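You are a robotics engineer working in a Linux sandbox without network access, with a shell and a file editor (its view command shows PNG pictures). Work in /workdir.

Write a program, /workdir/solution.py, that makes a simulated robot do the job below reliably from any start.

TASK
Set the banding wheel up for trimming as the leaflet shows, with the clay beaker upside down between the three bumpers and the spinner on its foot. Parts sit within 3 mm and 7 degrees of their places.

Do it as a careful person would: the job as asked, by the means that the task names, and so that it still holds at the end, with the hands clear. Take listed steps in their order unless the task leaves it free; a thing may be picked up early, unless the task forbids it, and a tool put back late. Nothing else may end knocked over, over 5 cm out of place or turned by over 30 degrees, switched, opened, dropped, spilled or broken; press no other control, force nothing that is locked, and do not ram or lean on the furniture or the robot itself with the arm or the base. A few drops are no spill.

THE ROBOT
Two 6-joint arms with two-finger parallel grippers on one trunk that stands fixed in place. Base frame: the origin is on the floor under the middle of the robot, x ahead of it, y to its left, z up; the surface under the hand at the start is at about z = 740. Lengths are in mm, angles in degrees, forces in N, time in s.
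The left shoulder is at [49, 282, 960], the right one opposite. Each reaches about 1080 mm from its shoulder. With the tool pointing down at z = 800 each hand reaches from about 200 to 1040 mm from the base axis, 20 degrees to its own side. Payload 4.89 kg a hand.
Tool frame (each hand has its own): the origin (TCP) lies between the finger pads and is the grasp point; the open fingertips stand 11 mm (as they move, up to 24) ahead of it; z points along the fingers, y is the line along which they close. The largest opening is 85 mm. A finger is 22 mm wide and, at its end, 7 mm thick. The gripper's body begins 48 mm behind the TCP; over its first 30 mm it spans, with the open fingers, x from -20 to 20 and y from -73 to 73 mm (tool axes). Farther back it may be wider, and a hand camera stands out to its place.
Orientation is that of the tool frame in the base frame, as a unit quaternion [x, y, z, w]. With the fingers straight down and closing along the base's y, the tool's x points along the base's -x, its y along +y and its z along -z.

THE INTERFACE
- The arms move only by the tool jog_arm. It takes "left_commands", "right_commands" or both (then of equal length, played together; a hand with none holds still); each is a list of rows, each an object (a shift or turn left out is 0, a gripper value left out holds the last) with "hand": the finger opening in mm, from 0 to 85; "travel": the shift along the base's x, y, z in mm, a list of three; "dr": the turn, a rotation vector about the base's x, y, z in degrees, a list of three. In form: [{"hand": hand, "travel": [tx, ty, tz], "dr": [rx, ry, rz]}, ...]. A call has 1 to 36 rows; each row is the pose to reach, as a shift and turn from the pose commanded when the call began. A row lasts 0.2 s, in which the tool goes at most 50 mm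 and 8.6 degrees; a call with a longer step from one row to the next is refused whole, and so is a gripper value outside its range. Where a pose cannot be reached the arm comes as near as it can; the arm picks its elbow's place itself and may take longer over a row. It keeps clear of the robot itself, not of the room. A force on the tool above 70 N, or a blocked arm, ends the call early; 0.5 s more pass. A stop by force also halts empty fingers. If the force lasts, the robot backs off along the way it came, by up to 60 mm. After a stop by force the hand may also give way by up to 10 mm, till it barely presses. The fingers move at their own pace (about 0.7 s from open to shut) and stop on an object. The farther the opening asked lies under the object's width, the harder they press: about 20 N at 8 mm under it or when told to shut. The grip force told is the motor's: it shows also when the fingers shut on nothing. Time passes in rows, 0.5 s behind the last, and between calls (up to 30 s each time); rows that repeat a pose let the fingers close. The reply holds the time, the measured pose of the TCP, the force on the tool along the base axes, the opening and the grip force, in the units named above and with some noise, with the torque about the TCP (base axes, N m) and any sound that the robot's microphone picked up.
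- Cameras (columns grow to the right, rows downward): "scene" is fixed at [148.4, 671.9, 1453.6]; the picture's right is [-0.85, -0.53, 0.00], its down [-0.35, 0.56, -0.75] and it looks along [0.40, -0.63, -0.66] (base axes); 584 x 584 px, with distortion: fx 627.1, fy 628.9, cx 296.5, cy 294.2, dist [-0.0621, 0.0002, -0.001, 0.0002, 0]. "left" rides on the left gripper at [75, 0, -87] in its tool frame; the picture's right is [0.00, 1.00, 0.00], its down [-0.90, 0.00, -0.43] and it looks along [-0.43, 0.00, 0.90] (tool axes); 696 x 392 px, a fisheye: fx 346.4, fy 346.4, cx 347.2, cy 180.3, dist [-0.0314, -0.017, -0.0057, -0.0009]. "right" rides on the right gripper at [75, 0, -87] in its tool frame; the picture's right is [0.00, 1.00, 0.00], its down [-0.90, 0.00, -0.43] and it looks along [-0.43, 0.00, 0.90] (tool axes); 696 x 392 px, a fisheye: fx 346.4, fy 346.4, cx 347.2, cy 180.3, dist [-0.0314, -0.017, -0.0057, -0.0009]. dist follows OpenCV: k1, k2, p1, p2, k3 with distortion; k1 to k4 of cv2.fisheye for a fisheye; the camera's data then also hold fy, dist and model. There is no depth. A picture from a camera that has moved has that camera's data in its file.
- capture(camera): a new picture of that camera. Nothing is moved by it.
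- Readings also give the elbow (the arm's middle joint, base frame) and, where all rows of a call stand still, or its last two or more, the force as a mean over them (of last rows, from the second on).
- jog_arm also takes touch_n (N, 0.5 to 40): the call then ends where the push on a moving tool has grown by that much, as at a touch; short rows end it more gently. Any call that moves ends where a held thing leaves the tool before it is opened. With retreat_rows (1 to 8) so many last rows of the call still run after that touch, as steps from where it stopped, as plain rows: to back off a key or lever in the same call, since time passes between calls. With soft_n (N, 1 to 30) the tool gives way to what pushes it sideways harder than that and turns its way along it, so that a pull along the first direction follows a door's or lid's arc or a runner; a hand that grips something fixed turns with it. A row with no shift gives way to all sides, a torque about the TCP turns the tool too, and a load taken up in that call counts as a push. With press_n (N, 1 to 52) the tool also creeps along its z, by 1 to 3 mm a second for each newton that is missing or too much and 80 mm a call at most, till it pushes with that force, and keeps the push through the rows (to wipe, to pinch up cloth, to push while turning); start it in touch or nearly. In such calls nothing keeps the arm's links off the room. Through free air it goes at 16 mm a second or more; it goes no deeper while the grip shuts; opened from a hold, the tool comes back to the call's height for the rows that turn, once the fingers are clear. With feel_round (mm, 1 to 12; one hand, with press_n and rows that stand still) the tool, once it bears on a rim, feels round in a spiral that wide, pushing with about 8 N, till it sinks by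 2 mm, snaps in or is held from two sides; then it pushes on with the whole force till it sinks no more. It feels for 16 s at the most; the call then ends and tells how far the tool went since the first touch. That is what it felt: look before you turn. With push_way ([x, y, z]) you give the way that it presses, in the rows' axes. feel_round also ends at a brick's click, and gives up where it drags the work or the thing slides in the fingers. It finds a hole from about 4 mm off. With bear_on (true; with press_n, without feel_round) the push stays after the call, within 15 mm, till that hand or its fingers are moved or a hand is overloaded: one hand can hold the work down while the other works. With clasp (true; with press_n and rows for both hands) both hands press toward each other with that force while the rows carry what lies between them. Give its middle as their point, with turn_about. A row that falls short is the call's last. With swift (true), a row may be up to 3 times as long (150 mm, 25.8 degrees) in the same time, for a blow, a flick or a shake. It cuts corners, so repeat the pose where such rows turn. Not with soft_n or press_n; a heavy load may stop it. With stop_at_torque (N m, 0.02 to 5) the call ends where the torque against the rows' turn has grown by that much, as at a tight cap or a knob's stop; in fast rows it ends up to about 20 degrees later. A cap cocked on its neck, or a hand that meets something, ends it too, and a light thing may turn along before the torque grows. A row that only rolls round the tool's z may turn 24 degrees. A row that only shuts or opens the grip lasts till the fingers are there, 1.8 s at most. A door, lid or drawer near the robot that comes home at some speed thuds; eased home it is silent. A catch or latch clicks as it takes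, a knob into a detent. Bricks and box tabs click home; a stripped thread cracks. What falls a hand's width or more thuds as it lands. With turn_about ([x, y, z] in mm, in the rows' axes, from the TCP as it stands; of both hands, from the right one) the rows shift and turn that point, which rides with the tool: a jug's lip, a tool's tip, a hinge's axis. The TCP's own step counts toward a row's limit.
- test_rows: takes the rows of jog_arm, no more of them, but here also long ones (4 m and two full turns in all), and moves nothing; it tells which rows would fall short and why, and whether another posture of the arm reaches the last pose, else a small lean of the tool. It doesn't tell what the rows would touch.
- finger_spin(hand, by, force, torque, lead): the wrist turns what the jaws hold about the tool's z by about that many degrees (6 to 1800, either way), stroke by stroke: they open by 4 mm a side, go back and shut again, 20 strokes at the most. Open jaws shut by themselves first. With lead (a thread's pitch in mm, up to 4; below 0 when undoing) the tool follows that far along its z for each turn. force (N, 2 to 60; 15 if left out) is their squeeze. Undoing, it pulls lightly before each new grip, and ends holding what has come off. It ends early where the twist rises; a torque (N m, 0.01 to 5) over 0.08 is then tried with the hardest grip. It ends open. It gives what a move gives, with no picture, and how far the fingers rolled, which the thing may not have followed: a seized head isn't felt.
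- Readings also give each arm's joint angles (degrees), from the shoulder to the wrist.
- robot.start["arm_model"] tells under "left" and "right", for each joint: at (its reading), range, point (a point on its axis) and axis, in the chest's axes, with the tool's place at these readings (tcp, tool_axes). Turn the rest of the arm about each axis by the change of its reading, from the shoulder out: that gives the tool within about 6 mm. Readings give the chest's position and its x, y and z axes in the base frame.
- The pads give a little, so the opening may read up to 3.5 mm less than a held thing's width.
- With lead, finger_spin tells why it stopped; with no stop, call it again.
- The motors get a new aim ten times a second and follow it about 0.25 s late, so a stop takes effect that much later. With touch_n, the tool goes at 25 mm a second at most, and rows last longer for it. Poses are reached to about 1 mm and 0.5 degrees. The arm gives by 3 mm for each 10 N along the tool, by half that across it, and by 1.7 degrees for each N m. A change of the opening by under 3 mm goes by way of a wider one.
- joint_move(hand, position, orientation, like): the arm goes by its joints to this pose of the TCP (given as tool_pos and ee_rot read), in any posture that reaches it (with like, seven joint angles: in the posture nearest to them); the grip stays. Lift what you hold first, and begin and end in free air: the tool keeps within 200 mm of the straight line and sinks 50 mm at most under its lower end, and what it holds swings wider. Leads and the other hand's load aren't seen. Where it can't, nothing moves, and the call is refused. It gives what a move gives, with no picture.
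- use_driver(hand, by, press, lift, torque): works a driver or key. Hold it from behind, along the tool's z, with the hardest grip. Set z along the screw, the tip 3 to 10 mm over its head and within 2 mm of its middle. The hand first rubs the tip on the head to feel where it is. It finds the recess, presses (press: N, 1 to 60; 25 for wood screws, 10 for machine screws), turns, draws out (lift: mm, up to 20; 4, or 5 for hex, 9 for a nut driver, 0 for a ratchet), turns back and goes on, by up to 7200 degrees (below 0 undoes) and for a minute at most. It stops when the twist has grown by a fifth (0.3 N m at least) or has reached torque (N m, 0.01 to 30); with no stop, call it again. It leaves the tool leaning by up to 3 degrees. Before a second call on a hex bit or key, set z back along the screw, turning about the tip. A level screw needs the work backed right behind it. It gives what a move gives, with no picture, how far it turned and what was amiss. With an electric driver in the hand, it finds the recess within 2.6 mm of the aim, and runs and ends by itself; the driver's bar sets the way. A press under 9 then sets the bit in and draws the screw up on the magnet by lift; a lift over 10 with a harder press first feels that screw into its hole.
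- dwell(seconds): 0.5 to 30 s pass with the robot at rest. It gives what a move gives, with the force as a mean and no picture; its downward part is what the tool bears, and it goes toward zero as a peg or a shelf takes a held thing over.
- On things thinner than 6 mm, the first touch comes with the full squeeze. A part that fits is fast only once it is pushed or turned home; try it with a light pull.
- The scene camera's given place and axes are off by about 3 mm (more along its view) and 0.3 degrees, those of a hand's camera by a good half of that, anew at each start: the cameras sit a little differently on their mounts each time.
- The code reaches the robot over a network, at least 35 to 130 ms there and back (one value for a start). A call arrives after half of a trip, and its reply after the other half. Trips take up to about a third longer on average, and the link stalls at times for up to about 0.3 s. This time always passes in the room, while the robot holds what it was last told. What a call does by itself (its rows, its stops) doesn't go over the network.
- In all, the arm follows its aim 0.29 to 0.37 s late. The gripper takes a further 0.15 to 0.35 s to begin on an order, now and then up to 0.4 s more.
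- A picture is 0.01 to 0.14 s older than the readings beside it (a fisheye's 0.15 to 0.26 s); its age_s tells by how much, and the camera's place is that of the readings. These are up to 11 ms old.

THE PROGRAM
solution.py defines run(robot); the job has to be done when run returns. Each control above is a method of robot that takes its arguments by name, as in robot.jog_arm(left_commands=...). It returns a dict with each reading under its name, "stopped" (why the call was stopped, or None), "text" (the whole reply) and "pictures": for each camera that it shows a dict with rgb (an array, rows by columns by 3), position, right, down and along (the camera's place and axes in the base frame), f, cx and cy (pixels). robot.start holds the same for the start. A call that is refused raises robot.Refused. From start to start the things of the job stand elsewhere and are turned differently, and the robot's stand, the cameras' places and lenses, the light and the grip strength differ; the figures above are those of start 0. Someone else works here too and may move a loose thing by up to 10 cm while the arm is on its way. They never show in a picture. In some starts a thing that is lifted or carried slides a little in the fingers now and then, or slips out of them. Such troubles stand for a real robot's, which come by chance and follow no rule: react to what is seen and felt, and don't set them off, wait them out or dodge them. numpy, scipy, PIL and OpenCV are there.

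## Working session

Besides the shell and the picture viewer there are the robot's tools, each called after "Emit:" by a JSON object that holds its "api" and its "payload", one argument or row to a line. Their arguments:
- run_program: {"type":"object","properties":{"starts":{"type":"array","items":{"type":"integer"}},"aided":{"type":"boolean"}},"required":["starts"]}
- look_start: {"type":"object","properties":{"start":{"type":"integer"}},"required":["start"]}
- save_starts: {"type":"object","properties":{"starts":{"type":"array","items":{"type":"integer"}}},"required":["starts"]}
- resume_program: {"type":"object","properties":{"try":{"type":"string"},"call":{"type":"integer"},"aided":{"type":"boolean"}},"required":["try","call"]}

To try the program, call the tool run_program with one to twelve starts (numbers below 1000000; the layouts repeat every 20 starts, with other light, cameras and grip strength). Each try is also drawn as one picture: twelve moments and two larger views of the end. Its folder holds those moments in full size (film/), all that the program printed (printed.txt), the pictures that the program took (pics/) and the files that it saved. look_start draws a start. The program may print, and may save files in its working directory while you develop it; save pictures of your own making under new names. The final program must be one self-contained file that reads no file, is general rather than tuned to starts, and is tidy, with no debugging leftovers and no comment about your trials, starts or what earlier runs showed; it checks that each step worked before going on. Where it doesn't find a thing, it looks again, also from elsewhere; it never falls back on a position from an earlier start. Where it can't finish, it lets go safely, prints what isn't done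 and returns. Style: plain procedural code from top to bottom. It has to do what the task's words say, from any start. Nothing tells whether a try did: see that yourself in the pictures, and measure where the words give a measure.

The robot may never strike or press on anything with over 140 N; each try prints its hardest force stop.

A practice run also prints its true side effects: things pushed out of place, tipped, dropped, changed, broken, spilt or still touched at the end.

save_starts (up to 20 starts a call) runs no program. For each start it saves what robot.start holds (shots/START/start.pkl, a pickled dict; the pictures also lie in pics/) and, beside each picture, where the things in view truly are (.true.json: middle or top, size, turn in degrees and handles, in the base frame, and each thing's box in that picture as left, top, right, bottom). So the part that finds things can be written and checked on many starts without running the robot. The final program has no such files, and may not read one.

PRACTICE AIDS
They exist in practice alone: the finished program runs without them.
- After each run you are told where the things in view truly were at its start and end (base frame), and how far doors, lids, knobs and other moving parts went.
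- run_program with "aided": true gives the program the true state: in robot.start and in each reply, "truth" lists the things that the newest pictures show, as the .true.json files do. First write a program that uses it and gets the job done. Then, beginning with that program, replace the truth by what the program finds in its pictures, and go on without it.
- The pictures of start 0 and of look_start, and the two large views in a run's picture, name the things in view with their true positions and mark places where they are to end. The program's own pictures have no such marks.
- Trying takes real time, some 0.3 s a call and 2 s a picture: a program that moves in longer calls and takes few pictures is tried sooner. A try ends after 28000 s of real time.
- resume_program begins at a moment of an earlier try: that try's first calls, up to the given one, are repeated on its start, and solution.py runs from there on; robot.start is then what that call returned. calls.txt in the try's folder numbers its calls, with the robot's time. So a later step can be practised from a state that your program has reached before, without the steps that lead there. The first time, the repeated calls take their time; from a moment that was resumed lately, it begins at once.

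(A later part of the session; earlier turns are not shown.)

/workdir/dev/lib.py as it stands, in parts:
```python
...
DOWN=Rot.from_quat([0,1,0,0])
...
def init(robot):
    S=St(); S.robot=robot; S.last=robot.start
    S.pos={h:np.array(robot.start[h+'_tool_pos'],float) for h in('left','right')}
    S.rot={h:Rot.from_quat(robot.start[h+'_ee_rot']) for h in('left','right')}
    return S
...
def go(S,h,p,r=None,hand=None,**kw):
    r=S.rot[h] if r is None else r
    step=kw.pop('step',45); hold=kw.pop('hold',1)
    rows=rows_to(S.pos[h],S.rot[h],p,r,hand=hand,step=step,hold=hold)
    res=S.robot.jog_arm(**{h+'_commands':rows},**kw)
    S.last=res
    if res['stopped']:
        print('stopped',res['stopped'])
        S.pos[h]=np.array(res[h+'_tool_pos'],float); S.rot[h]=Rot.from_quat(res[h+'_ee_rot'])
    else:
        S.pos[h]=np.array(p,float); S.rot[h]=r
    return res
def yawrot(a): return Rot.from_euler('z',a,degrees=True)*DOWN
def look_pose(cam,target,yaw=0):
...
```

Emit:
{"api": "run_program", "payload": {
  "starts": [4]
}}

```text
start 4: the program ran to its end; ended at 11 s after 11 calls; force stops 0; side effects: none; picture: runs/003_start4/film.png
truly, at the start (base frame, mm): wheel stand middle [690.0, -48.0, 781.0], turned -43.0 degrees; splash pan middle [633.0, 180.0, 768.0], turned -96.0 degrees; thrust bearing middle [823.0, -386.0, 746.0], turned -85.0 degrees; banding wheel head middle [579.0, -238.0, 756.0], turned -89.0 degrees; wheel bat middle [625.0, -483.0, 763.0], turned -75.0 degrees; bat pin middle [827.0, -132.0, 758.0], turned -90.0 degrees; centring post middle [827.0, 86.0, 761.0], turned 111.0 degrees; rubber bumper middle [847.0, 8.0, 748.0], turned -90.0 degrees; bat pin middle [827.0, -167.0, 758.0], turned -90.0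 degrees; centring post middle [845.0, -30.0, 761.0], turned -74.0 degrees; rubber bumper middle [905.0, 320.0, 748.0], turned -15.0 degrees; bat pin middle [827.0, -202.0, 758.0], turned -90.0 degrees; centring post middle [716.0, -172.0, 761.0], turned -125.0 degrees; rubber bumper middle [850.0, 380.0, 748.0], turned -107.0 degrees; clay beaker middle [578.0, 365.0, 773.0], turned -102.0 degrees; trimming spinner middle [689.0, 359.0, 747.0], turned -62.0 degrees
truly, at the end (base frame, mm): wheel stand middle [690.0, -48.0, 781.0], turned -43.0 degrees; splash pan middle [633.0, 180.0, 768.0], turned -96.0 degrees; thrust bearing middle [823.0, -386.0, 746.0], turned -85.0 degrees; banding wheel head middle [579.0, -238.0, 756.0], turned -89.0 degrees; wheel bat middle [625.0, -483.0, 763.0], turned -75.0 degrees; bat pin middle [827.0, -132.0, 758.0], turned -90.0 degrees; centring post middle [827.0, 86.0, 761.0], turned 111.0 degrees; rubber bumper middle [847.0, 8.0, 748.0], turned -90.0 degrees; bat pin middle [827.0, -167.0, 758.0], turned -90.0 degrees; centring post middle [845.0, -30.0, 761.0], turned -74.0 degrees; rubber bumper middle [905.0, 320.0, 748.0], turned -15.0 degrees; bat pin middle [827.0, -202.0, 758.0], turned -90.0 degrees; centring post middle [716.0, -172.0, 761.0], turned -125.0 degrees; rubber bumper middle [850.0, 380.0, 748.0], turned -107.0 degrees; clay beaker middle [578.0, 365.0, 773.0], turned -102.0 degrees; trimming spinner middle [689.0, 359.0, 747.0], turned -62.0 degrees
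[ 814.96908003  -27.31760013 1041.44555899]
1.8316066265106201 dict_keys([])
3.858558177947998 dict_keys(['left'])
[ 882.85659741   11.61160478 1002.28849939]
5.351016521453857 dict_keys([])
7.589089393615723 dict_keys(['left'])
[ 882.85659741 -138.38839522 1002.28849939]
9.183683395385742 dict_keys([])
10.86255145072937 dict_keys(['left'])
[858.4542997    9.96384443 924.32861291]
12.081393480300903 dict_keys([])
13.798641204833984 dict_keys(['left'])
[ 858.4542997  -140.03615557  924.32861291]
15.003528833389282 dict_keys([])
17.076616287231445 dict_keys(['left'])
clock: 11.4
left_tool_pos: [856.4, -125.6, 924.2]
left_ee_rot: [0.072, 0.981, -0.05, 0.173]
left_contact_force: [-0.6, 0.6, 0.2]
left_moment: [0.02, -0.02, -0.01]
left_finger_gap: 85.2
left_finger_force: 0.0
left_joint angles: [27.0, 65.6, 0.0, 27.4, 113.7, 92.3, 18.2]
left_elbow: [401.8, 239.4, 1137.7]
right_tool_pos: [559.9, -450.5, 1048.5]
right_ee_rot: [0.0, 1.0, 0.0, 0.0]
right_contact_force: [0.2, 0.1, 0.3]
right_moment: [-0.03, 0.0, -0.04]
right_finger_gap: 85.1
right_finger_force: 0.1
right_joint angles: [-19.0, 0.3, 0.0, 103.6, 103.9, 90.0, -19.0]
right_elbow: [62.5, -414.2, 1385.6]
left joints allow a turn about the tool's z of: [190.0, -150.0]
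chest position: [0.2, 0.1, 960.3]
chest axes: [[1.0, -0.0001, 0.0], [0.0001, 1.0, -0.0001], [0.0, 0.0001, 1.0]]
taken
```

View /workdir/runs/002_start4/pics/000_scene.png

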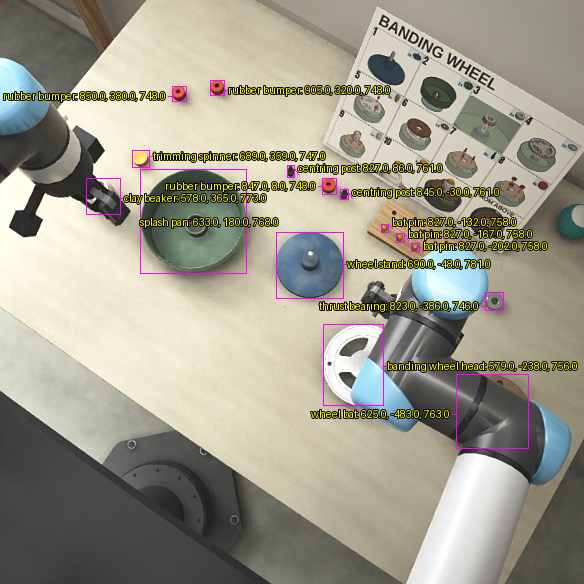

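```bash
cd /workdir; ls -R runs/003_start4; cat runs/003_start4/calls.txt; python3 - <<'E'
from PIL import Image
import glob
fs=sorted(glob.glob('runs/003_start4/pics/*left.png'))
print(fs)
W=Image.new('RGB',(696*2,392*3))
for i,f in enumerate(fs[:6]): W.paste(Image.open(f).rotate(180),((i%2)*696,(i//2)*392))
W.save('/tmp/a.png')
E
```

```text
runs/003_start4:
calls.txt
film
film.png
pics
printed.txt
solution.py

runs/003_start4/film:
00_0s.png
01_0s.png
02_6s.png
03_6s.png
04_6s.png
05_6s.png
06_11s.png
07_11s.png
08_11s.png
09_11s.png
10_11s.png
11_11s.png

runs/003_start4/pics:
000_left.json
000_left.png
000_right.json
000_right.png
000_scene.json
000_scene.png
003_left.json
003_left.png
006_left.json
006_left.png
008_left.json
008_left.png
010_left.json
010_left.png
013_left.json
013_left.png
1 1.9 s jog_arm
2 4.6 s jog_arm
3 4.6 s capture
4 6.1 s jog_arm
5 6.2 s capture
6 7.7 s jog_arm
7 7.8 s capture
8 9.6 s jog_arm
9 9.7 s capture
10 11.4 s jog_arm
11 11.4 s capture
['runs/003_start4/pics/000_left.png', 'runs/003_start4/pics/003_left.png', 'runs/003_start4/pics/006_left.png', 'runs/003_start4/pics/008_left.png', 'runs/003_start4/pics/010_left.png', 'runs/003_start4/pics/013_left.png']
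```

View /tmp/a.png

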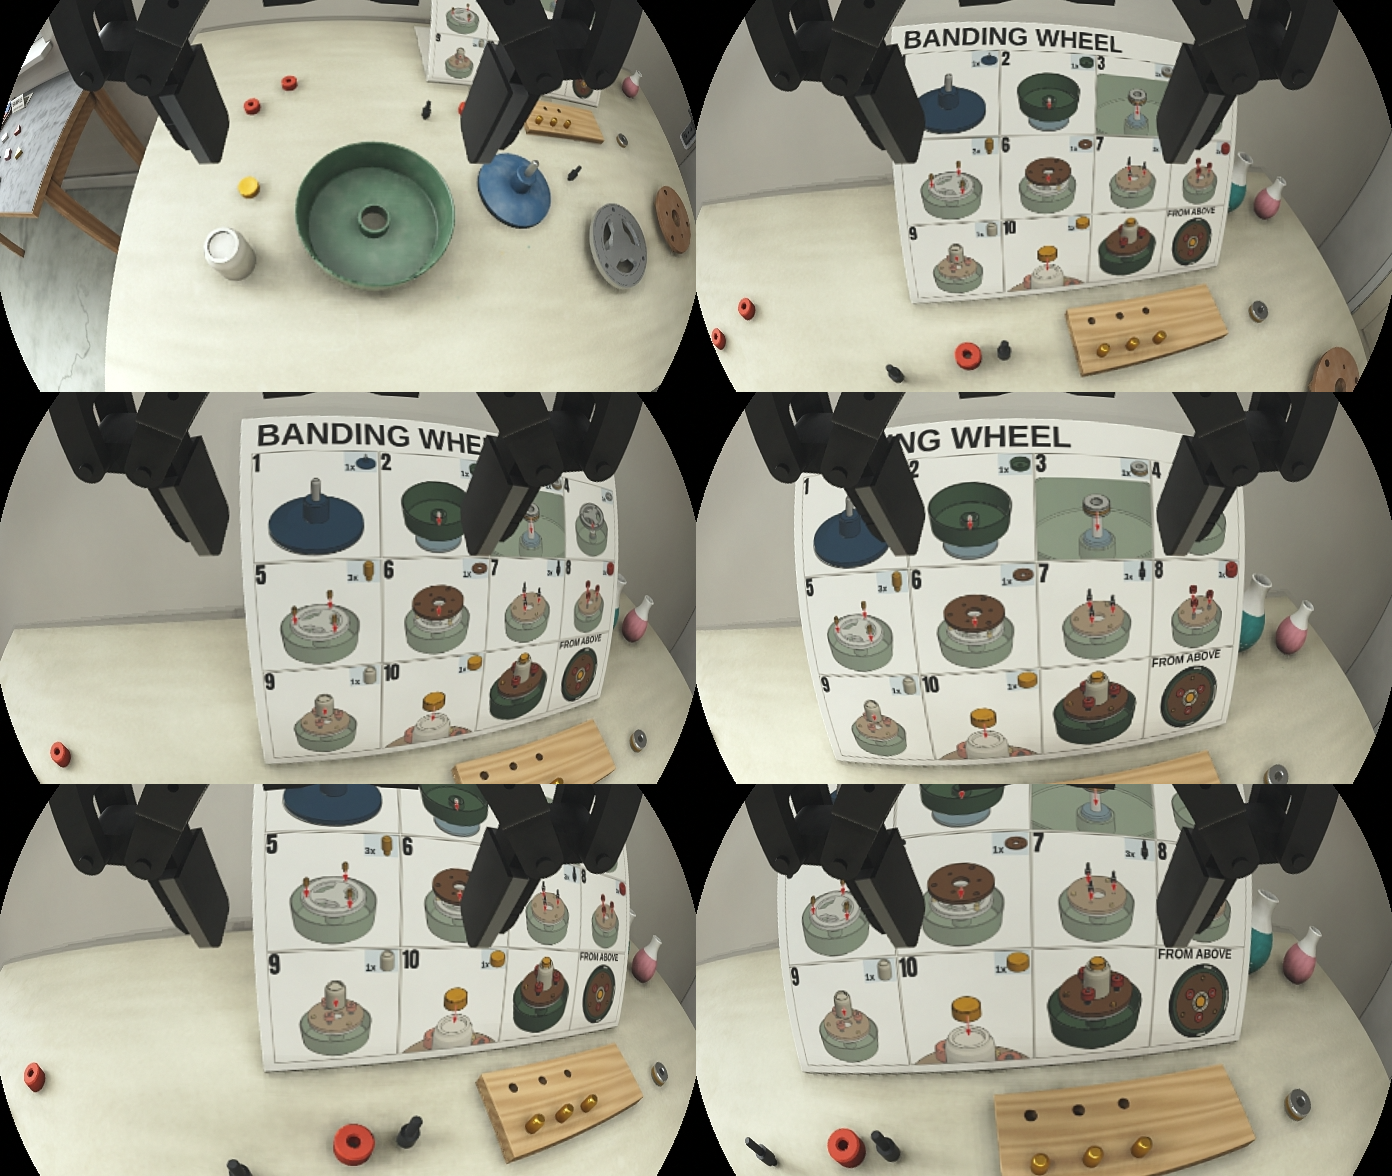

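```bash
cd /workdir; python3 - <<'E'
from PIL import Image
a=Image.open('runs/003_start4/pics/013_left.png').rotate(180).crop((80,0,560,300)).resize((1440,900),Image.LANCZOS)
b=Image.open('runs/003_start4/pics/010_left.png').rotate(180).crop((250,40,410,290)).resize((576,900),Image.LANCZOS)
W=Image.new('RGB',(2016,900)); W.paste(b,(0,0)); W.paste(a,(576,0)); W.save('/tmp/a.png')
E
```

```text
(no output)
```

View /tmp/a.png

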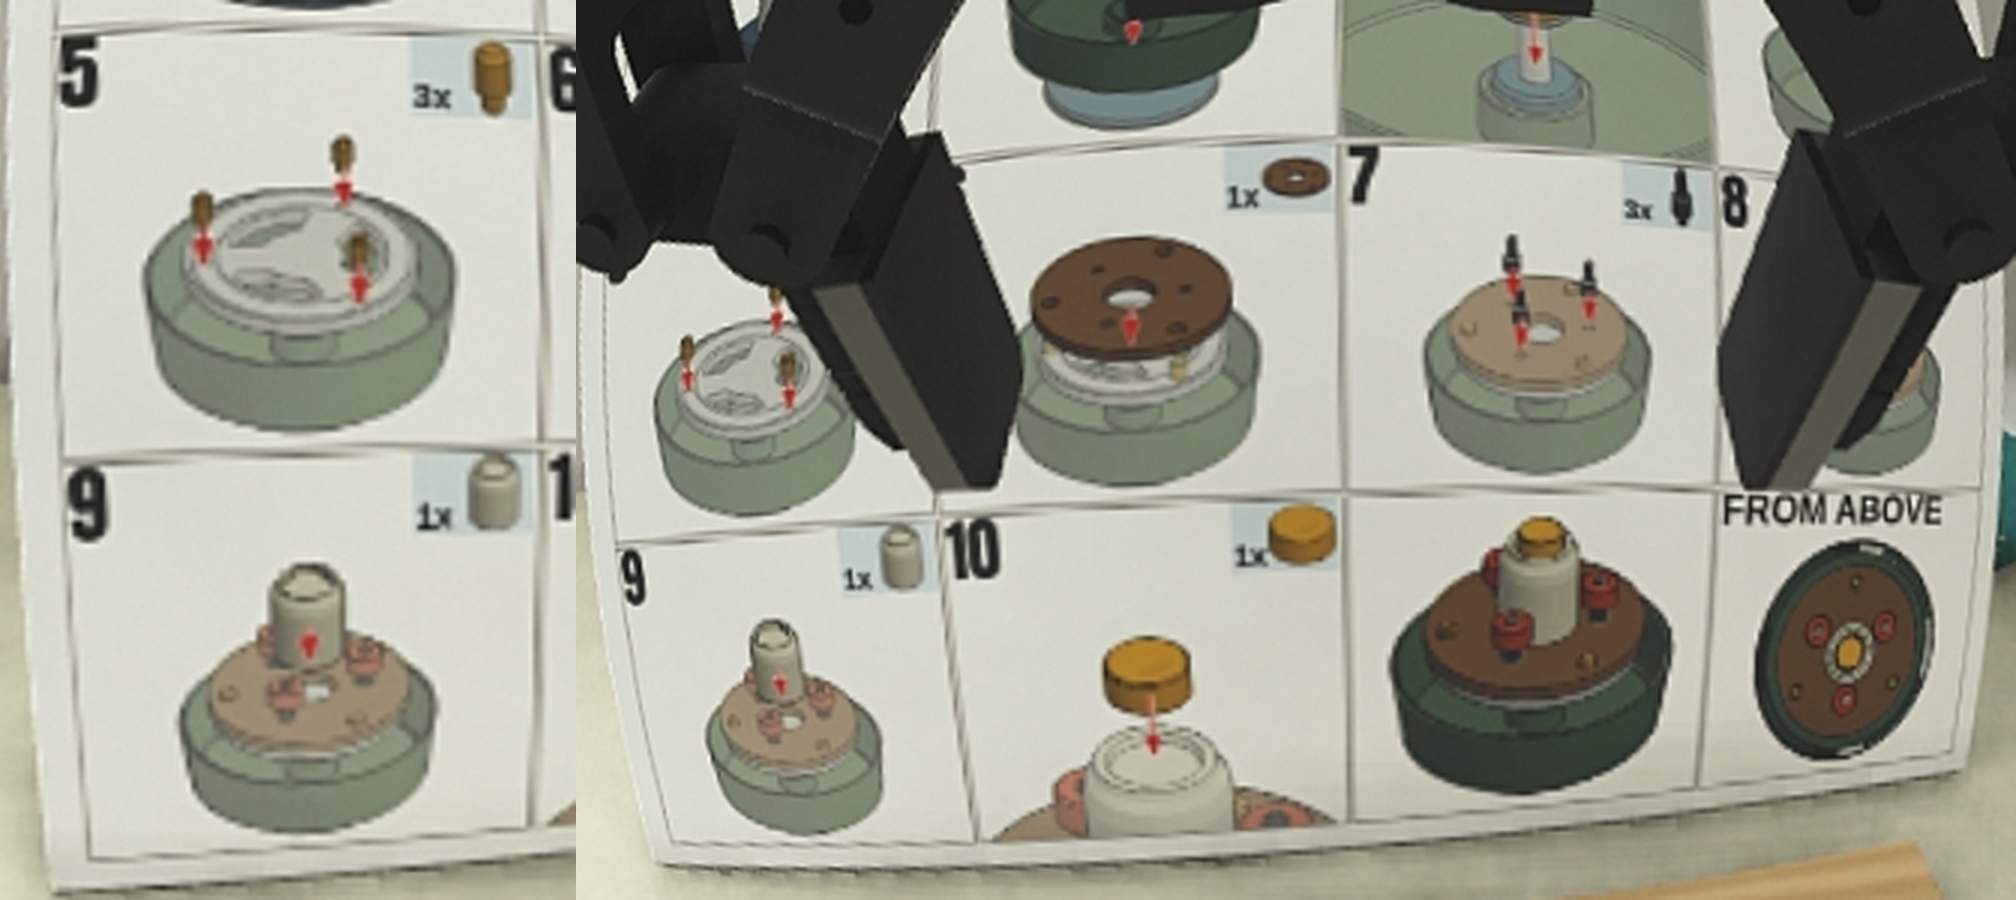

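```bash
cd /workdir; cat dev/lib.py > solution.py; cat >> solution.py <<'E'
def run(robot):
    S=init(robot)
    def shot(h,cam,tg,yaw=0):
        p,R=look_pose(np.array(cam,float),tg,yaw=yaw)
        r=go(S,h,p,R,hold=2)
        print(h,cam,tg,np.round(p),r[h+'_tool_pos'])
        robot.capture(camera=h)
    go(S,'left',[517,300,1090])
    for cam,tg in [([579,-238,930],[579,-238,770]),([625,-483,930],[625,-483,770]),([480,-483,830],[625,-483,760]),([400,-483,800],[625,-483,760]),([380,-238,800],[579,-238,760]),([450,-238,850],[579,-238,760]),
                   ([590,-172,900],[716,-172,790]),([630,-172,830],[716,-172,790]),([750,-386,830],[823,-386,770]),([823,-386,880],[823,-386,750]),([760,-167,840],[827,-167,780]),
                   ([690,-48,950],[690,-48,770]),([520,-48,900],[690,-48,850]),([520,-48,820],[690,-48,820])]:
        shot('right',cam,tg)
    go(S,'right',[500,-48,1000],DOWN)
    go(S,'right',[560,-450,1050],DOWN)
    for cam,tg in [([633,180,950],[633,180,770]),([500,180,900],[633,180,800]),([380,180,810],[633,180,810]),([430,365,840],[578,365,840]),([578,365,940],[578,365,800]),([640,359,880],[689,359,750]),([770,380,830],[850,380,770]),([850,380,880],[850,380,750])]:
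        if cam[0]==578: go(S,'left',[500,365,950])
        shot('left',cam,tg)
E
```

```text
(no output)
```

Emit:
{"api": "run_program", "payload": {
  "starts": [4]
}}

```text
start 4: the program ran to its end; ended at 57 s after 48 calls; force stops 0; side effects: none; picture: runs/004_start4/film.png
truly, at the start (base frame, mm): wheel stand middle [690.0, -48.0, 781.0], turned -43.0 degrees; splash pan middle [633.0, 180.0, 768.0], turned -96.0 degrees; thrust bearing middle [823.0, -386.0, 746.0], turned -85.0 degrees; banding wheel head middle [579.0, -238.0, 756.0], turned -89.0 degrees; wheel bat middle [625.0, -483.0, 763.0], turned -75.0 degrees; bat pin middle [827.0, -132.0, 758.0], turned -90.0 degrees; centring post middle [827.0, 86.0, 761.0], turned 111.0 degrees; rubber bumper middle [847.0, 8.0, 748.0], turned -90.0 degrees; bat pin middle [827.0, -167.0, 758.0], turned -90.0 degrees; centring post middle [845.0, -30.0, 761.0], turned -74.0 degrees; rubber bumper middle [905.0, 320.0, 748.0], turned -15.0 degrees; bat pin middle [827.0, -202.0, 758.0], turned -90.0 degrees; centring post middle [716.0, -172.0, 761.0], turned -125.0 degrees; rubber bumper middle [850.0, 380.0, 748.0], turned -107.0 degrees; clay beaker middle [578.0, 365.0, 773.0], turned -102.0 degrees; trimming spinner middle [689.0, 359.0, 747.0], turned -62.0 degrees
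truly, at the end (base frame, mm): wheel stand middle [690.0, -48.0, 781.0], turned -43.0 degrees; splash pan middle [633.0, 180.0, 768.0], turned -96.0 degrees; thrust bearing middle [823.0, -386.0, 746.0], turned -85.0 degrees; banding wheel head middle [665.0, -247.0, 756.0], turned -89.0 degrees; wheel bat middle [625.0, -483.0, 763.0], turned -75.0 degrees; bat pin middle [827.0, -132.0, 758.0], turned -90.0 degrees; centring post middle [827.0, 86.0, 761.0], turned 111.0 degrees; rubber bumper middle [847.0, 8.0, 748.0], turned -90.0 degrees; bat pin middle [827.0, -167.0, 758.0], turned -90.0 degrees; centring post middle [845.0, -30.0, 761.0], turned -74.0 degrees; rubber bumper middle [906.0, 319.0, 748.0], turned -15.0 degrees; bat pin middle [827.0, -202.0, 758.0], turned -90.0 degrees; centring post middle [716.0, -172.0, 761.0], turned -125.0 degrees; rubber bumper middle [850.0, 380.0, 748.0], turned -107.0 degrees; clay beaker middle [578.0, 365.0, 773.0], turned -102.0 degrees; trimming spinner middle [689.0, 359.0, 747.0], turned -62.0 degrees
right [579, -238, 930] [579, -238, 770] [ 609. -238.  819.] [608.9, -238.4, 820.4]
right [625, -483, 930] [625, -483, 770] [ 655. -483.  819.] [656.9, -482.8, 819.8]
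right [480, -483, 830] [625, -483, 760] [ 593. -483.  809.] [593.4, -483.2, 809.3]
right [400, -483, 800] [625, -483, 760] [ 514. -483.  810.] [514.8, -482.9, 810.9]
right [380, -238, 800] [579, -238, 760] [ 495. -238.  808.] [511.9, -448.2, 809.7]
right [450, -238, 850] [579, -238, 760] [ 558. -238.  811.] [575.4, -447.6, 814.3]
right [590, -172, 900] [716, -172, 790] [ 693. -172.  850.] [710.6, -380.4, 852.2]
right [630, -172, 830] [716, -172, 790] [ 743. -172.  811.] [760.4, -381.2, 813.1]
right [750, -386, 830] [823, -386, 770] [ 855. -386.  783.] [872.6, -595.5, 784.2]
right [823, -386, 880] [823, -386, 750] [ 853. -386.  769.] [868.1, -595.2, 771.9]
right [760, -167, 840] [827, -167, 780] [ 863. -167.  789.] [876.7, -375.2, 791.5]
right [690, -48, 950] [690, -48, 770] [720. -48. 839.] [735.5, -256.5, 841.8]
right [520, -48, 900] [690, -48, 850] [635. -48. 898.] [650.2, -257.5, 900.2]
right [520, -48, 820] [690, -48, 820] [631. -48. 850.] [646.6, -257.1, 852.8]
left [633, 180, 950] [633, 180, 770] [663. 180. 839.] [663.2, 179.2, 838.0]
left [500, 180, 900] [633, 180, 800] [607. 180. 858.] [606.6, 180.1, 857.5]
left [380, 180, 810] [633, 180, 810] [491. 180. 840.] [490.9, 179.7, 840.4]
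left [430, 365, 840] [578, 365, 840] [541. 365. 870.] [540.9, 364.0, 871.3]
left [578, 365, 940] [578, 365, 800] [608. 365. 829.] [613.7, 365.2, 819.9]
left [640, 359, 880] [689, 359, 750] [707. 359. 787.] [712.9, 358.8, 776.7]
left [770, 380, 830] [850, 380, 770] [877. 380. 788.] [882.4, 379.1, 778.1]
left [850, 380, 880] [850, 380, 750] [880. 380. 769.] [884.5, 379.4, 760.0]
```

```bash
cd /workdir; cat > dev/mont.py <<'E'
import sys
from PIL import Image, ImageDraw
def mont(fs,out,cols=2,rot=True,crop=None,scale=1):
    ims=[]
    for f in fs:
        im=Image.open(f).convert('RGB')
        if rot and 'scene' not in f and 'film' not in f: im=im.rotate(180)
        if crop: im=im.crop(crop)
        if scale!=1: im=im.resize((int(im.width*scale),int(im.height*scale)),Image.LANCZOS)
        ImageDraw.Draw(im).text((3,3),'/'.join(f.split('/')[-3:]),fill=(255,255,0))
        ims.append(im)
    w=max(i.width for i in ims);h=max(i.height for i in ims)
    W=Image.new('RGB',(w*cols,h*((len(ims)+cols-1)//cols)))
    for i,im in enumerate(ims): W.paste(im,((i%cols)*w,(i//cols)*h))
    W.save(out)
if __name__=='__main__':
    mont(sys.argv[3:],sys.argv[1],int(sys.argv[2]))
E
ls runs/004_start4/pics/*.png; python3 dev/mont.py /tmp/a.png 2 $(ls runs/004_start4/pics/*right.png | sed -n '2,5p;13,14p'); python3 dev/mont.py /tmp/b.png 2 $(ls runs/004_start4/pics/*left.png | sed -n '2,9p')
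```

```text
runs/004_start4/pics/000_left.png
runs/004_start4/pics/000_right.png
runs/004_start4/pics/000_scene.png
runs/004_start4/pics/003_right.png
runs/004_start4/pics/006_right.png
runs/004_start4/pics/008_right.png
runs/004_start4/pics/010_right.png
runs/004_start4/pics/013_right.png
runs/004_start4/pics/015_right.png
runs/004_start4/pics/017_right.png
runs/004_start4/pics/020_right.png
runs/004_start4/pics/022_right.png
runs/004_start4/pics/024_right.png
runs/004_start4/pics/027_right.png
runs/004_start4/pics/029_right.png
runs/004_start4/pics/032_right.png
runs/004_start4/pics/034_right.png
runs/004_start4/pics/039_left.png
runs/004_start4/pics/042_left.png
runs/004_start4/pics/044_left.png
runs/004_start4/pics/046_left.png
runs/004_start4/pics/050_left.png
runs/004_start4/pics/053_left.png
runs/004_start4/pics/055_left.png
runs/004_start4/pics/057_left.png
```

View /tmp/a.png

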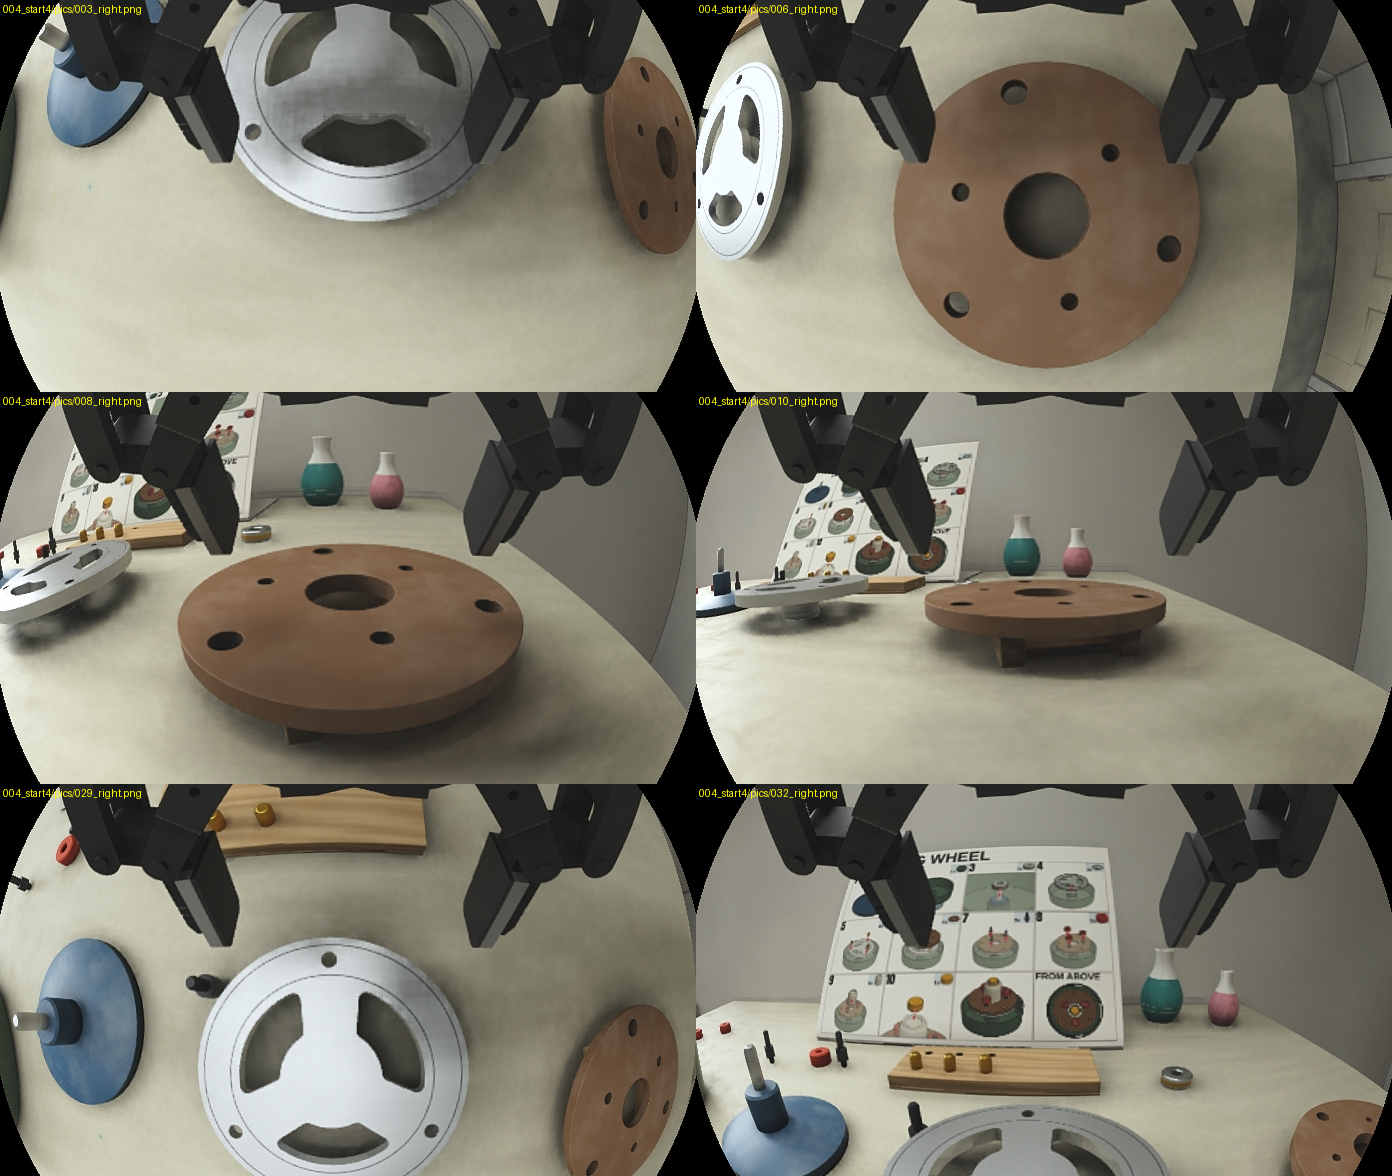

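View /tmp/b.png

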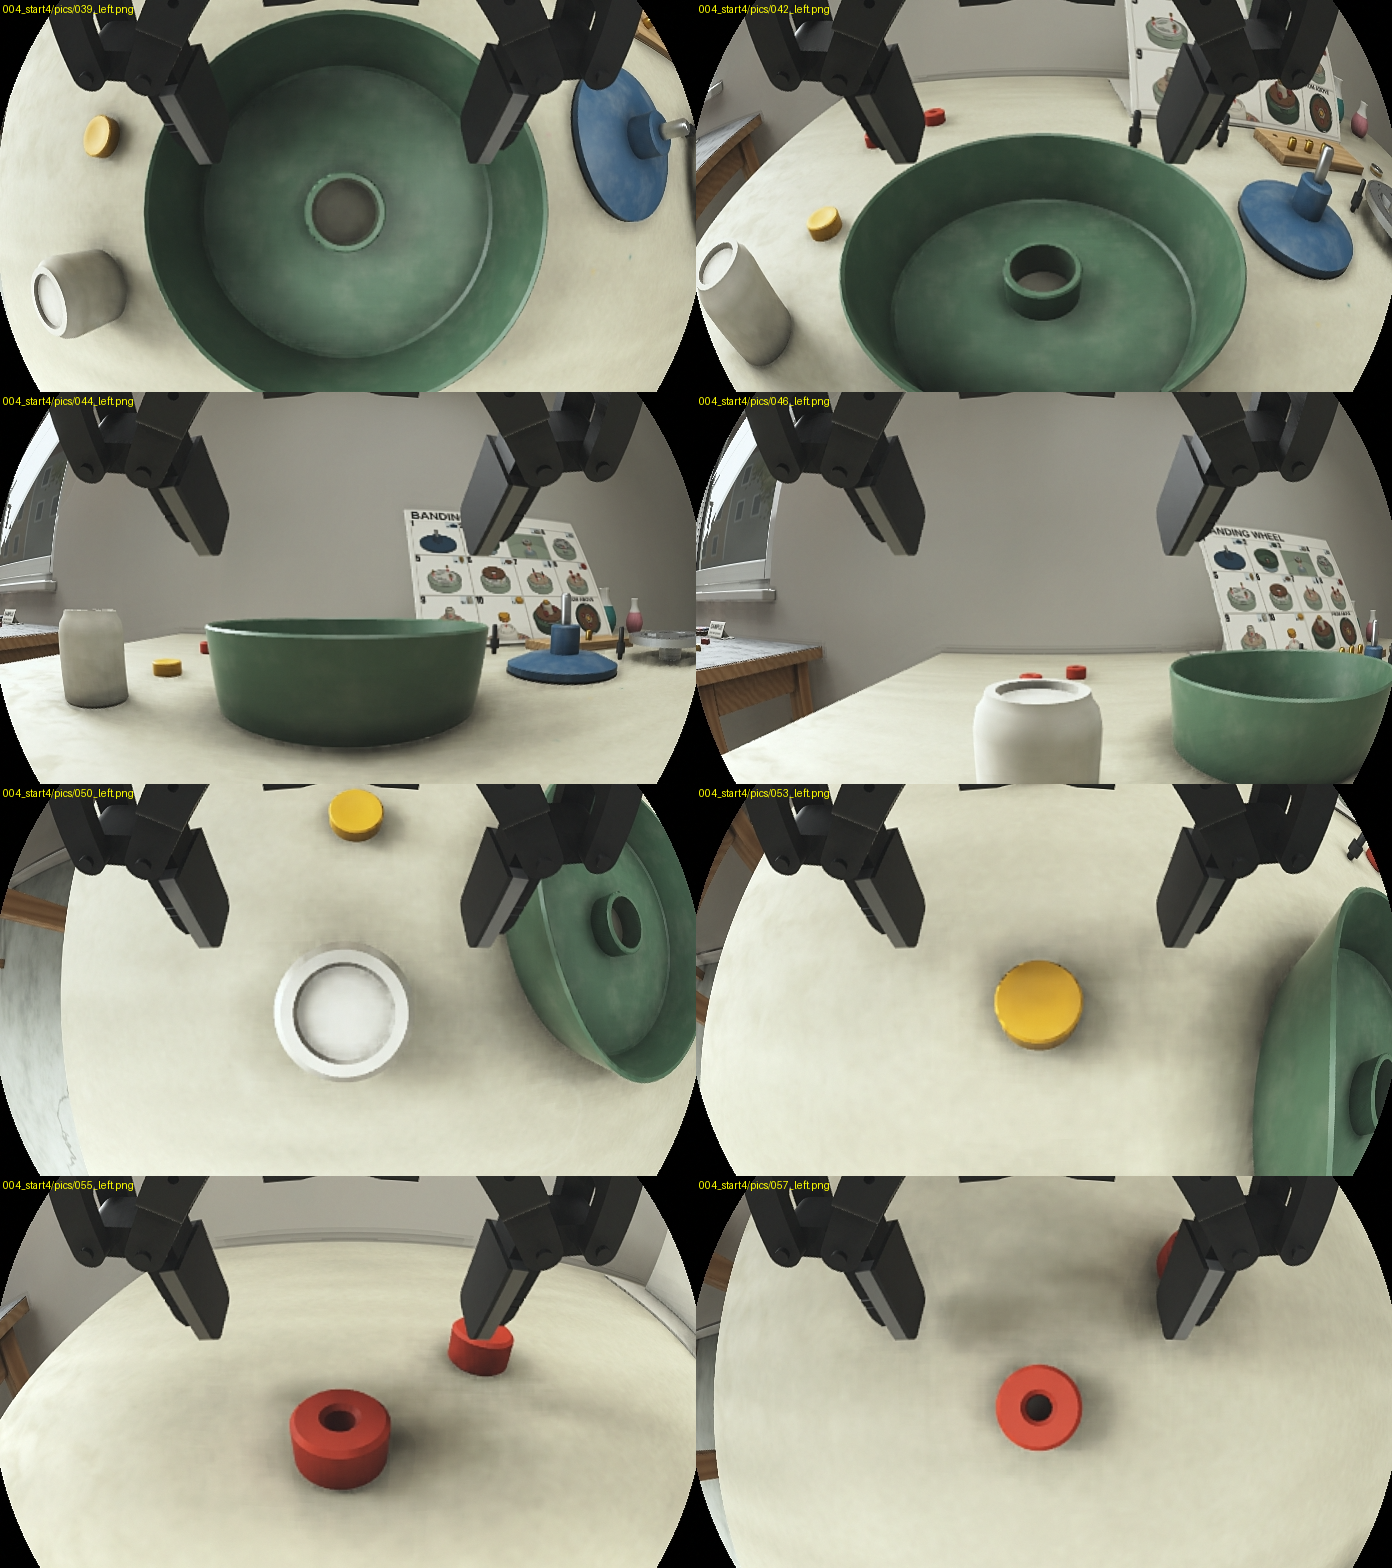

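```bash
cd /workdir; python3 - <<'E'
s=open('dev/lib.py').read()
s=s.replace("""    if res['stopped']:
        print('stopped',res['stopped'])""","""    if res['stopped'] or np.linalg.norm(np.array(res[h+'_tool_pos'])-p)>4:
        print('stopped',res['stopped'],res['text'][:300])""")
open('dev/lib.py','w').write(s)
E
cat dev/lib.py > solution.py; cat >> solution.py <<'E'
def run(robot):
    S=init(robot)
    def shot(h,cam,tg,yaw=0):
        p,R=look_pose(np.array(cam,float),tg,yaw=yaw)
        r=go(S,h,p,R,hold=3)
        print(h,cam,tg,np.round(p),r[h+'_tool_pos'])
        c=robot.capture(camera=h)
        print([ (t['name'],t['centre'],t['yaw'],t['tilt'],t['size']) for t in c['truth'] ] if isinstance(c['truth'],list) else c['truth'])
    T=robot.start['truth']
    print(T)
    go(S,'left',[517,400,1090])
    # start 2: pin lying 589,-56; pin 619,-178 in rack; pin 635,32; post 667,144; post 770,-134; bearing 711,-215; stand 420,11; head 433,-174
    go(S,'right',[600,-134,950])
    for cam,tg in [([520,-56,850],[589,-56,770]),([545,32,830],[635,32,775]),([700,-134,850],[770,-134,790]),([670,-134,810],[770,-134,785]),([630,-215,835],[711,-215,775]),([711,-215,890],[711,-215,750])]:
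        shot('right',cam,tg)
    go(S,'right',[600,-134,950],DOWN)
    go(S,'right',[450,11,900],DOWN)
    shot('right',[420,11,960],[420,11,800])
    go(S,'right',[450,-200,950],DOWN)
    shot('right',[420,-130,900],[420,11,830],yaw=90)
    shot('right',[420,-160,850],[420,11,820],yaw=90)
    go(S,'right',[433,-200,950],yawrot(90))
    go(S,'right',[433,-290,900],yawrot(90))
    shot('right',[433,-380,805],[433,-174,780],yaw=90)
E
```

```text
(no output)
```

Emit:
{"api": "run_program", "payload": {
  "starts": [2],
  "aided": true
}}

```text
start 2: the program ran to its end; ended at 37 s after 27 calls; force stops 0; side effects: none; picture: runs/005_start2/film.png
truly, at the start (base frame, mm): wheel stand middle [420.0, 11.0, 781.0], turned -90.0 degrees; splash pan middle [527.0, 218.0, 768.0], turned -88.0 degrees; thrust bearing middle [711.0, -215.0, 746.0], turned 60.0 degrees; banding wheel head middle [433.0, -174.0, 756.0], turned -18.0 degrees; wheel bat middle [559.0, -413.0, 763.0], turned -107.0 degrees; bat pin middle [635.0, 32.0, 752.0], turned 25.0 degrees; centring post middle [770.0, -295.0, 761.0], turned -118.0 degrees; rubber bumper middle [679.0, 72.0, 748.0], turned -20.0 degrees; bat pin middle [589.0, -56.0, 746.0], turned -159.0 degrees; centring post middle [667.0, 144.0, 761.0], turned 165.0 degrees; rubber bumper middle [751.0, 253.0, 748.0], turned -94.0 degrees; bat pin middle [619.0, -178.0, 758.0], turned -73.0 degrees; centring post middle [770.0, -134.0, 761.0], turned -1.0 degrees; rubber bumper middle [761.0, 428.0, 748.0], turned -84.0 degrees; clay beaker middle [475.0, 405.0, 773.0], turned -99.0 degrees; trimming spinner middle [667.0, 333.0, 747.0], turned -93.0 degrees
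truly, at the end (base frame, mm): wheel stand middle [420.0, 11.0, 781.0], turned -90.0 degrees; splash pan middle [527.0, 218.0, 768.0], turned -88.0 degrees; thrust bearing middle [711.0, -215.0, 746.0], turned 60.0 degrees; banding wheel head middle [433.0, -174.0, 756.0], turned -18.0 degrees; wheel bat middle [559.0, -413.0, 763.0], turned -107.0 degrees; bat pin middle [635.0, 32.0, 752.0], turned 25.0 degrees; centring post middle [770.0, -295.0, 761.0], turned -118.0 degrees; rubber bumper middle [679.0, 72.0, 748.0], turned -20.0 degrees; bat pin middle [568.0, 39.0, 746.0], turned 2.0 degrees; centring post middle [667.0, 144.0, 761.0], turned 165.0 degrees; rubber bumper middle [751.0, 253.0, 748.0], turned -94.0 degrees; bat pin middle [619.0, -178.0, 758.0], turned -73.0 degrees; centring post middle [770.0, -134.0, 761.0], turned -1.0 degrees; rubber bumper middle [761.0, 428.0, 748.0], turned -84.0 degrees; clay beaker middle [475.0, 405.0, 773.0], turned -99.0 degrees; trimming spinner middle [667.0, 333.0, 747.0], turned -93.0 degrees
r', [667.0, 333.0, 747.0], -93.0, 0, [31.0, 31.0, 14.0])]
right [420, -160, 850] [420, 11, 820] [420. -46. 861.] [419.8, -45.5, 860.3]
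[('wheel stand', [420.0, 11.0, 781.0], -90.0, 0, [130.0, 130.0, 83.0]), ('splash pan', [527.0, 218.0, 768.0], -88.0, 0, [200.0, 200.0, 57.0]), ('thrust bearing', [711.0, -215.0, 746.0], 60.0, 0, [32.0, 32.0, 12.0]), ('banding wheel head', [433.0, -174.0, 756.0], -18.0, 0, [150.0, 150.0, 32.0]), ('wheel bat', [559.0, -413.0, 763.0], -107.0, 0, [156.0, 156.0, 10.0]), ('bat pin', [635.0, 32.0, 752.0], 25.0, 0, [12.0, 12.0, 25.0]), ('centring post', [770.0, -295.0, 761.0], -118.0, 0, [14.0, 14.0, 43.0]), ('rubber bumper', [679.0, 72.0, 748.0], -20.0, 0, [28.0, 28.0, 16.0]), ('bat pin', [568.0, 39.0, 746.0], 2.0, 90, [12.0, 12.0, 25.0]), ('centring post', [667.0, 144.0, 761.0], 165.0, 0, [14.0, 14.0, 43.0]), ('rubber bumper', [751.0, 253.0, 748.0], -94.0, 0, [28.0, 28.0, 16.0]), ('bat pin', [619.0, -178.0, 758.0], -73.0, 0, [12.0, 12.0, 25.0]), ('centring post', [770.0, -134.0, 761.0], -1.0, 0, [14.0, 14.0, 43.0]), ('rubber bumper', [761.0, 428.0, 748.0], -84.0, 0, [28.0, 28.0, 16.0]), ('clay beaker', [475.0, 405.0, 773.0], -99.0, 0, [56.0, 56.0, 66.0]), ('trimming spinner', [667.0, 333.0, 747.0], -93.0, 0, [31.0, 31.0, 14.0])]
right [433, -380, 805] [433, -174, 780] [ 433. -266.  822.] [433.0, -266.3, 821.9]
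[('wheel stand', [420.0, 11.0, 781.0], -90.0, 0, [130.0, 130.0, 83.0]), ('splash pan', [527.0, 218.0, 768.0], -88.0, 0, [200.0, 200.0, 57.0]), ('thrust bearing', [711.0, -215.0, 746.0], 60.0, 0, [32.0, 32.0, 12.0]), ('banding wheel head', [433.0, -174.0, 756.0], -18.0, 0, [150.0, 150.0, 32.0]), ('wheel bat', [559.0, -413.0, 763.0], -107.0, 0, [156.0, 156.0, 10.0]), ('bat pin', [635.0, 32.0, 752.0], 25.0, 0, [12.0, 12.0, 25.0]), ('centring post', [770.0, -295.0, 761.0], -118.0, 0, [14.0, 14.0, 43.0]), ('rubber bumper', [679.0, 72.0, 748.0], -20.0, 0, [28.0, 28.0, 16.0]), ('bat pin', [568.0, 39.0, 746.0], 2.0, 90, [12.0, 12.0, 25.0]), ('centring post', [667.0, 144.0, 761.0], 165.0, 0, [14.0, 14.0, 43.0]), ('rubber bumper', [751.0, 253.0, 748.0], -94.0, 0, [28.0, 28.0, 16.0]), ('bat pin', [619.0, -178.0, 758.0], -73.0, 0, [12.0, 12.0, 25.0]), ('centring post', [770.0, -134.0, 761.0], -1.0, 0, [14.0, 14.0, 43.0]), ('rubber bumper', [761.0, 428.0, 748.0], -84.0, 0, [28.0, 28.0, 16.0]), ('clay beaker', [475.0, 405.0, 773.0], -99.0, 0, [56.0, 56.0, 66.0]), ('trimming spinner', [667.0, 333.0, 747.0], -93.0, 0, [31.0, 31.0, 14.0])]
```

```bash
cd /workdir; python3 dev/mont.py /tmp/a.png 2 $(ls runs/005_start2/pics/*right.png | sed -n '2,11p'); grep -v "^\[" runs/005_start2/printed.txt | cut -c1-200
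```

```text
right [520, -56, 850] [589, -56, 770] [615. -56. 786.] [615.9, -56.1, 786.2]
right [545, 32, 830] [635, 32, 775] [655.  32. 798.] [654.9, 31.9, 798.0]
right [700, -134, 850] [770, -134, 790] [ 804. -134.  801.] [803.5, -134.1, 802.0]
right [670, -134, 810] [770, -134, 785] [ 785. -134.  813.] [784.8, -133.7, 812.6]
right [630, -215, 835] [711, -215, 775] [ 737. -215.  793.] [737.0, -215.2, 794.4]
right [711, -215, 890] [711, -215, 750] [ 741. -215.  779.] [741.0, -215.3, 778.4]
right [420, 11, 960] [420, 11, 800] [450.  11. 849.] [450.3, 11.8, 849.3]
right [420, -130, 900] [420, 11, 830] [420. -17. 878.] [419.8, -17.2, 878.4]
right [420, -160, 850] [420, 11, 820] [420. -46. 861.] [419.8, -45.5, 860.3]
right [433, -380, 805] [433, -174, 780] [ 433. -266.  822.] [433.0, -266.3, 821.9]
```

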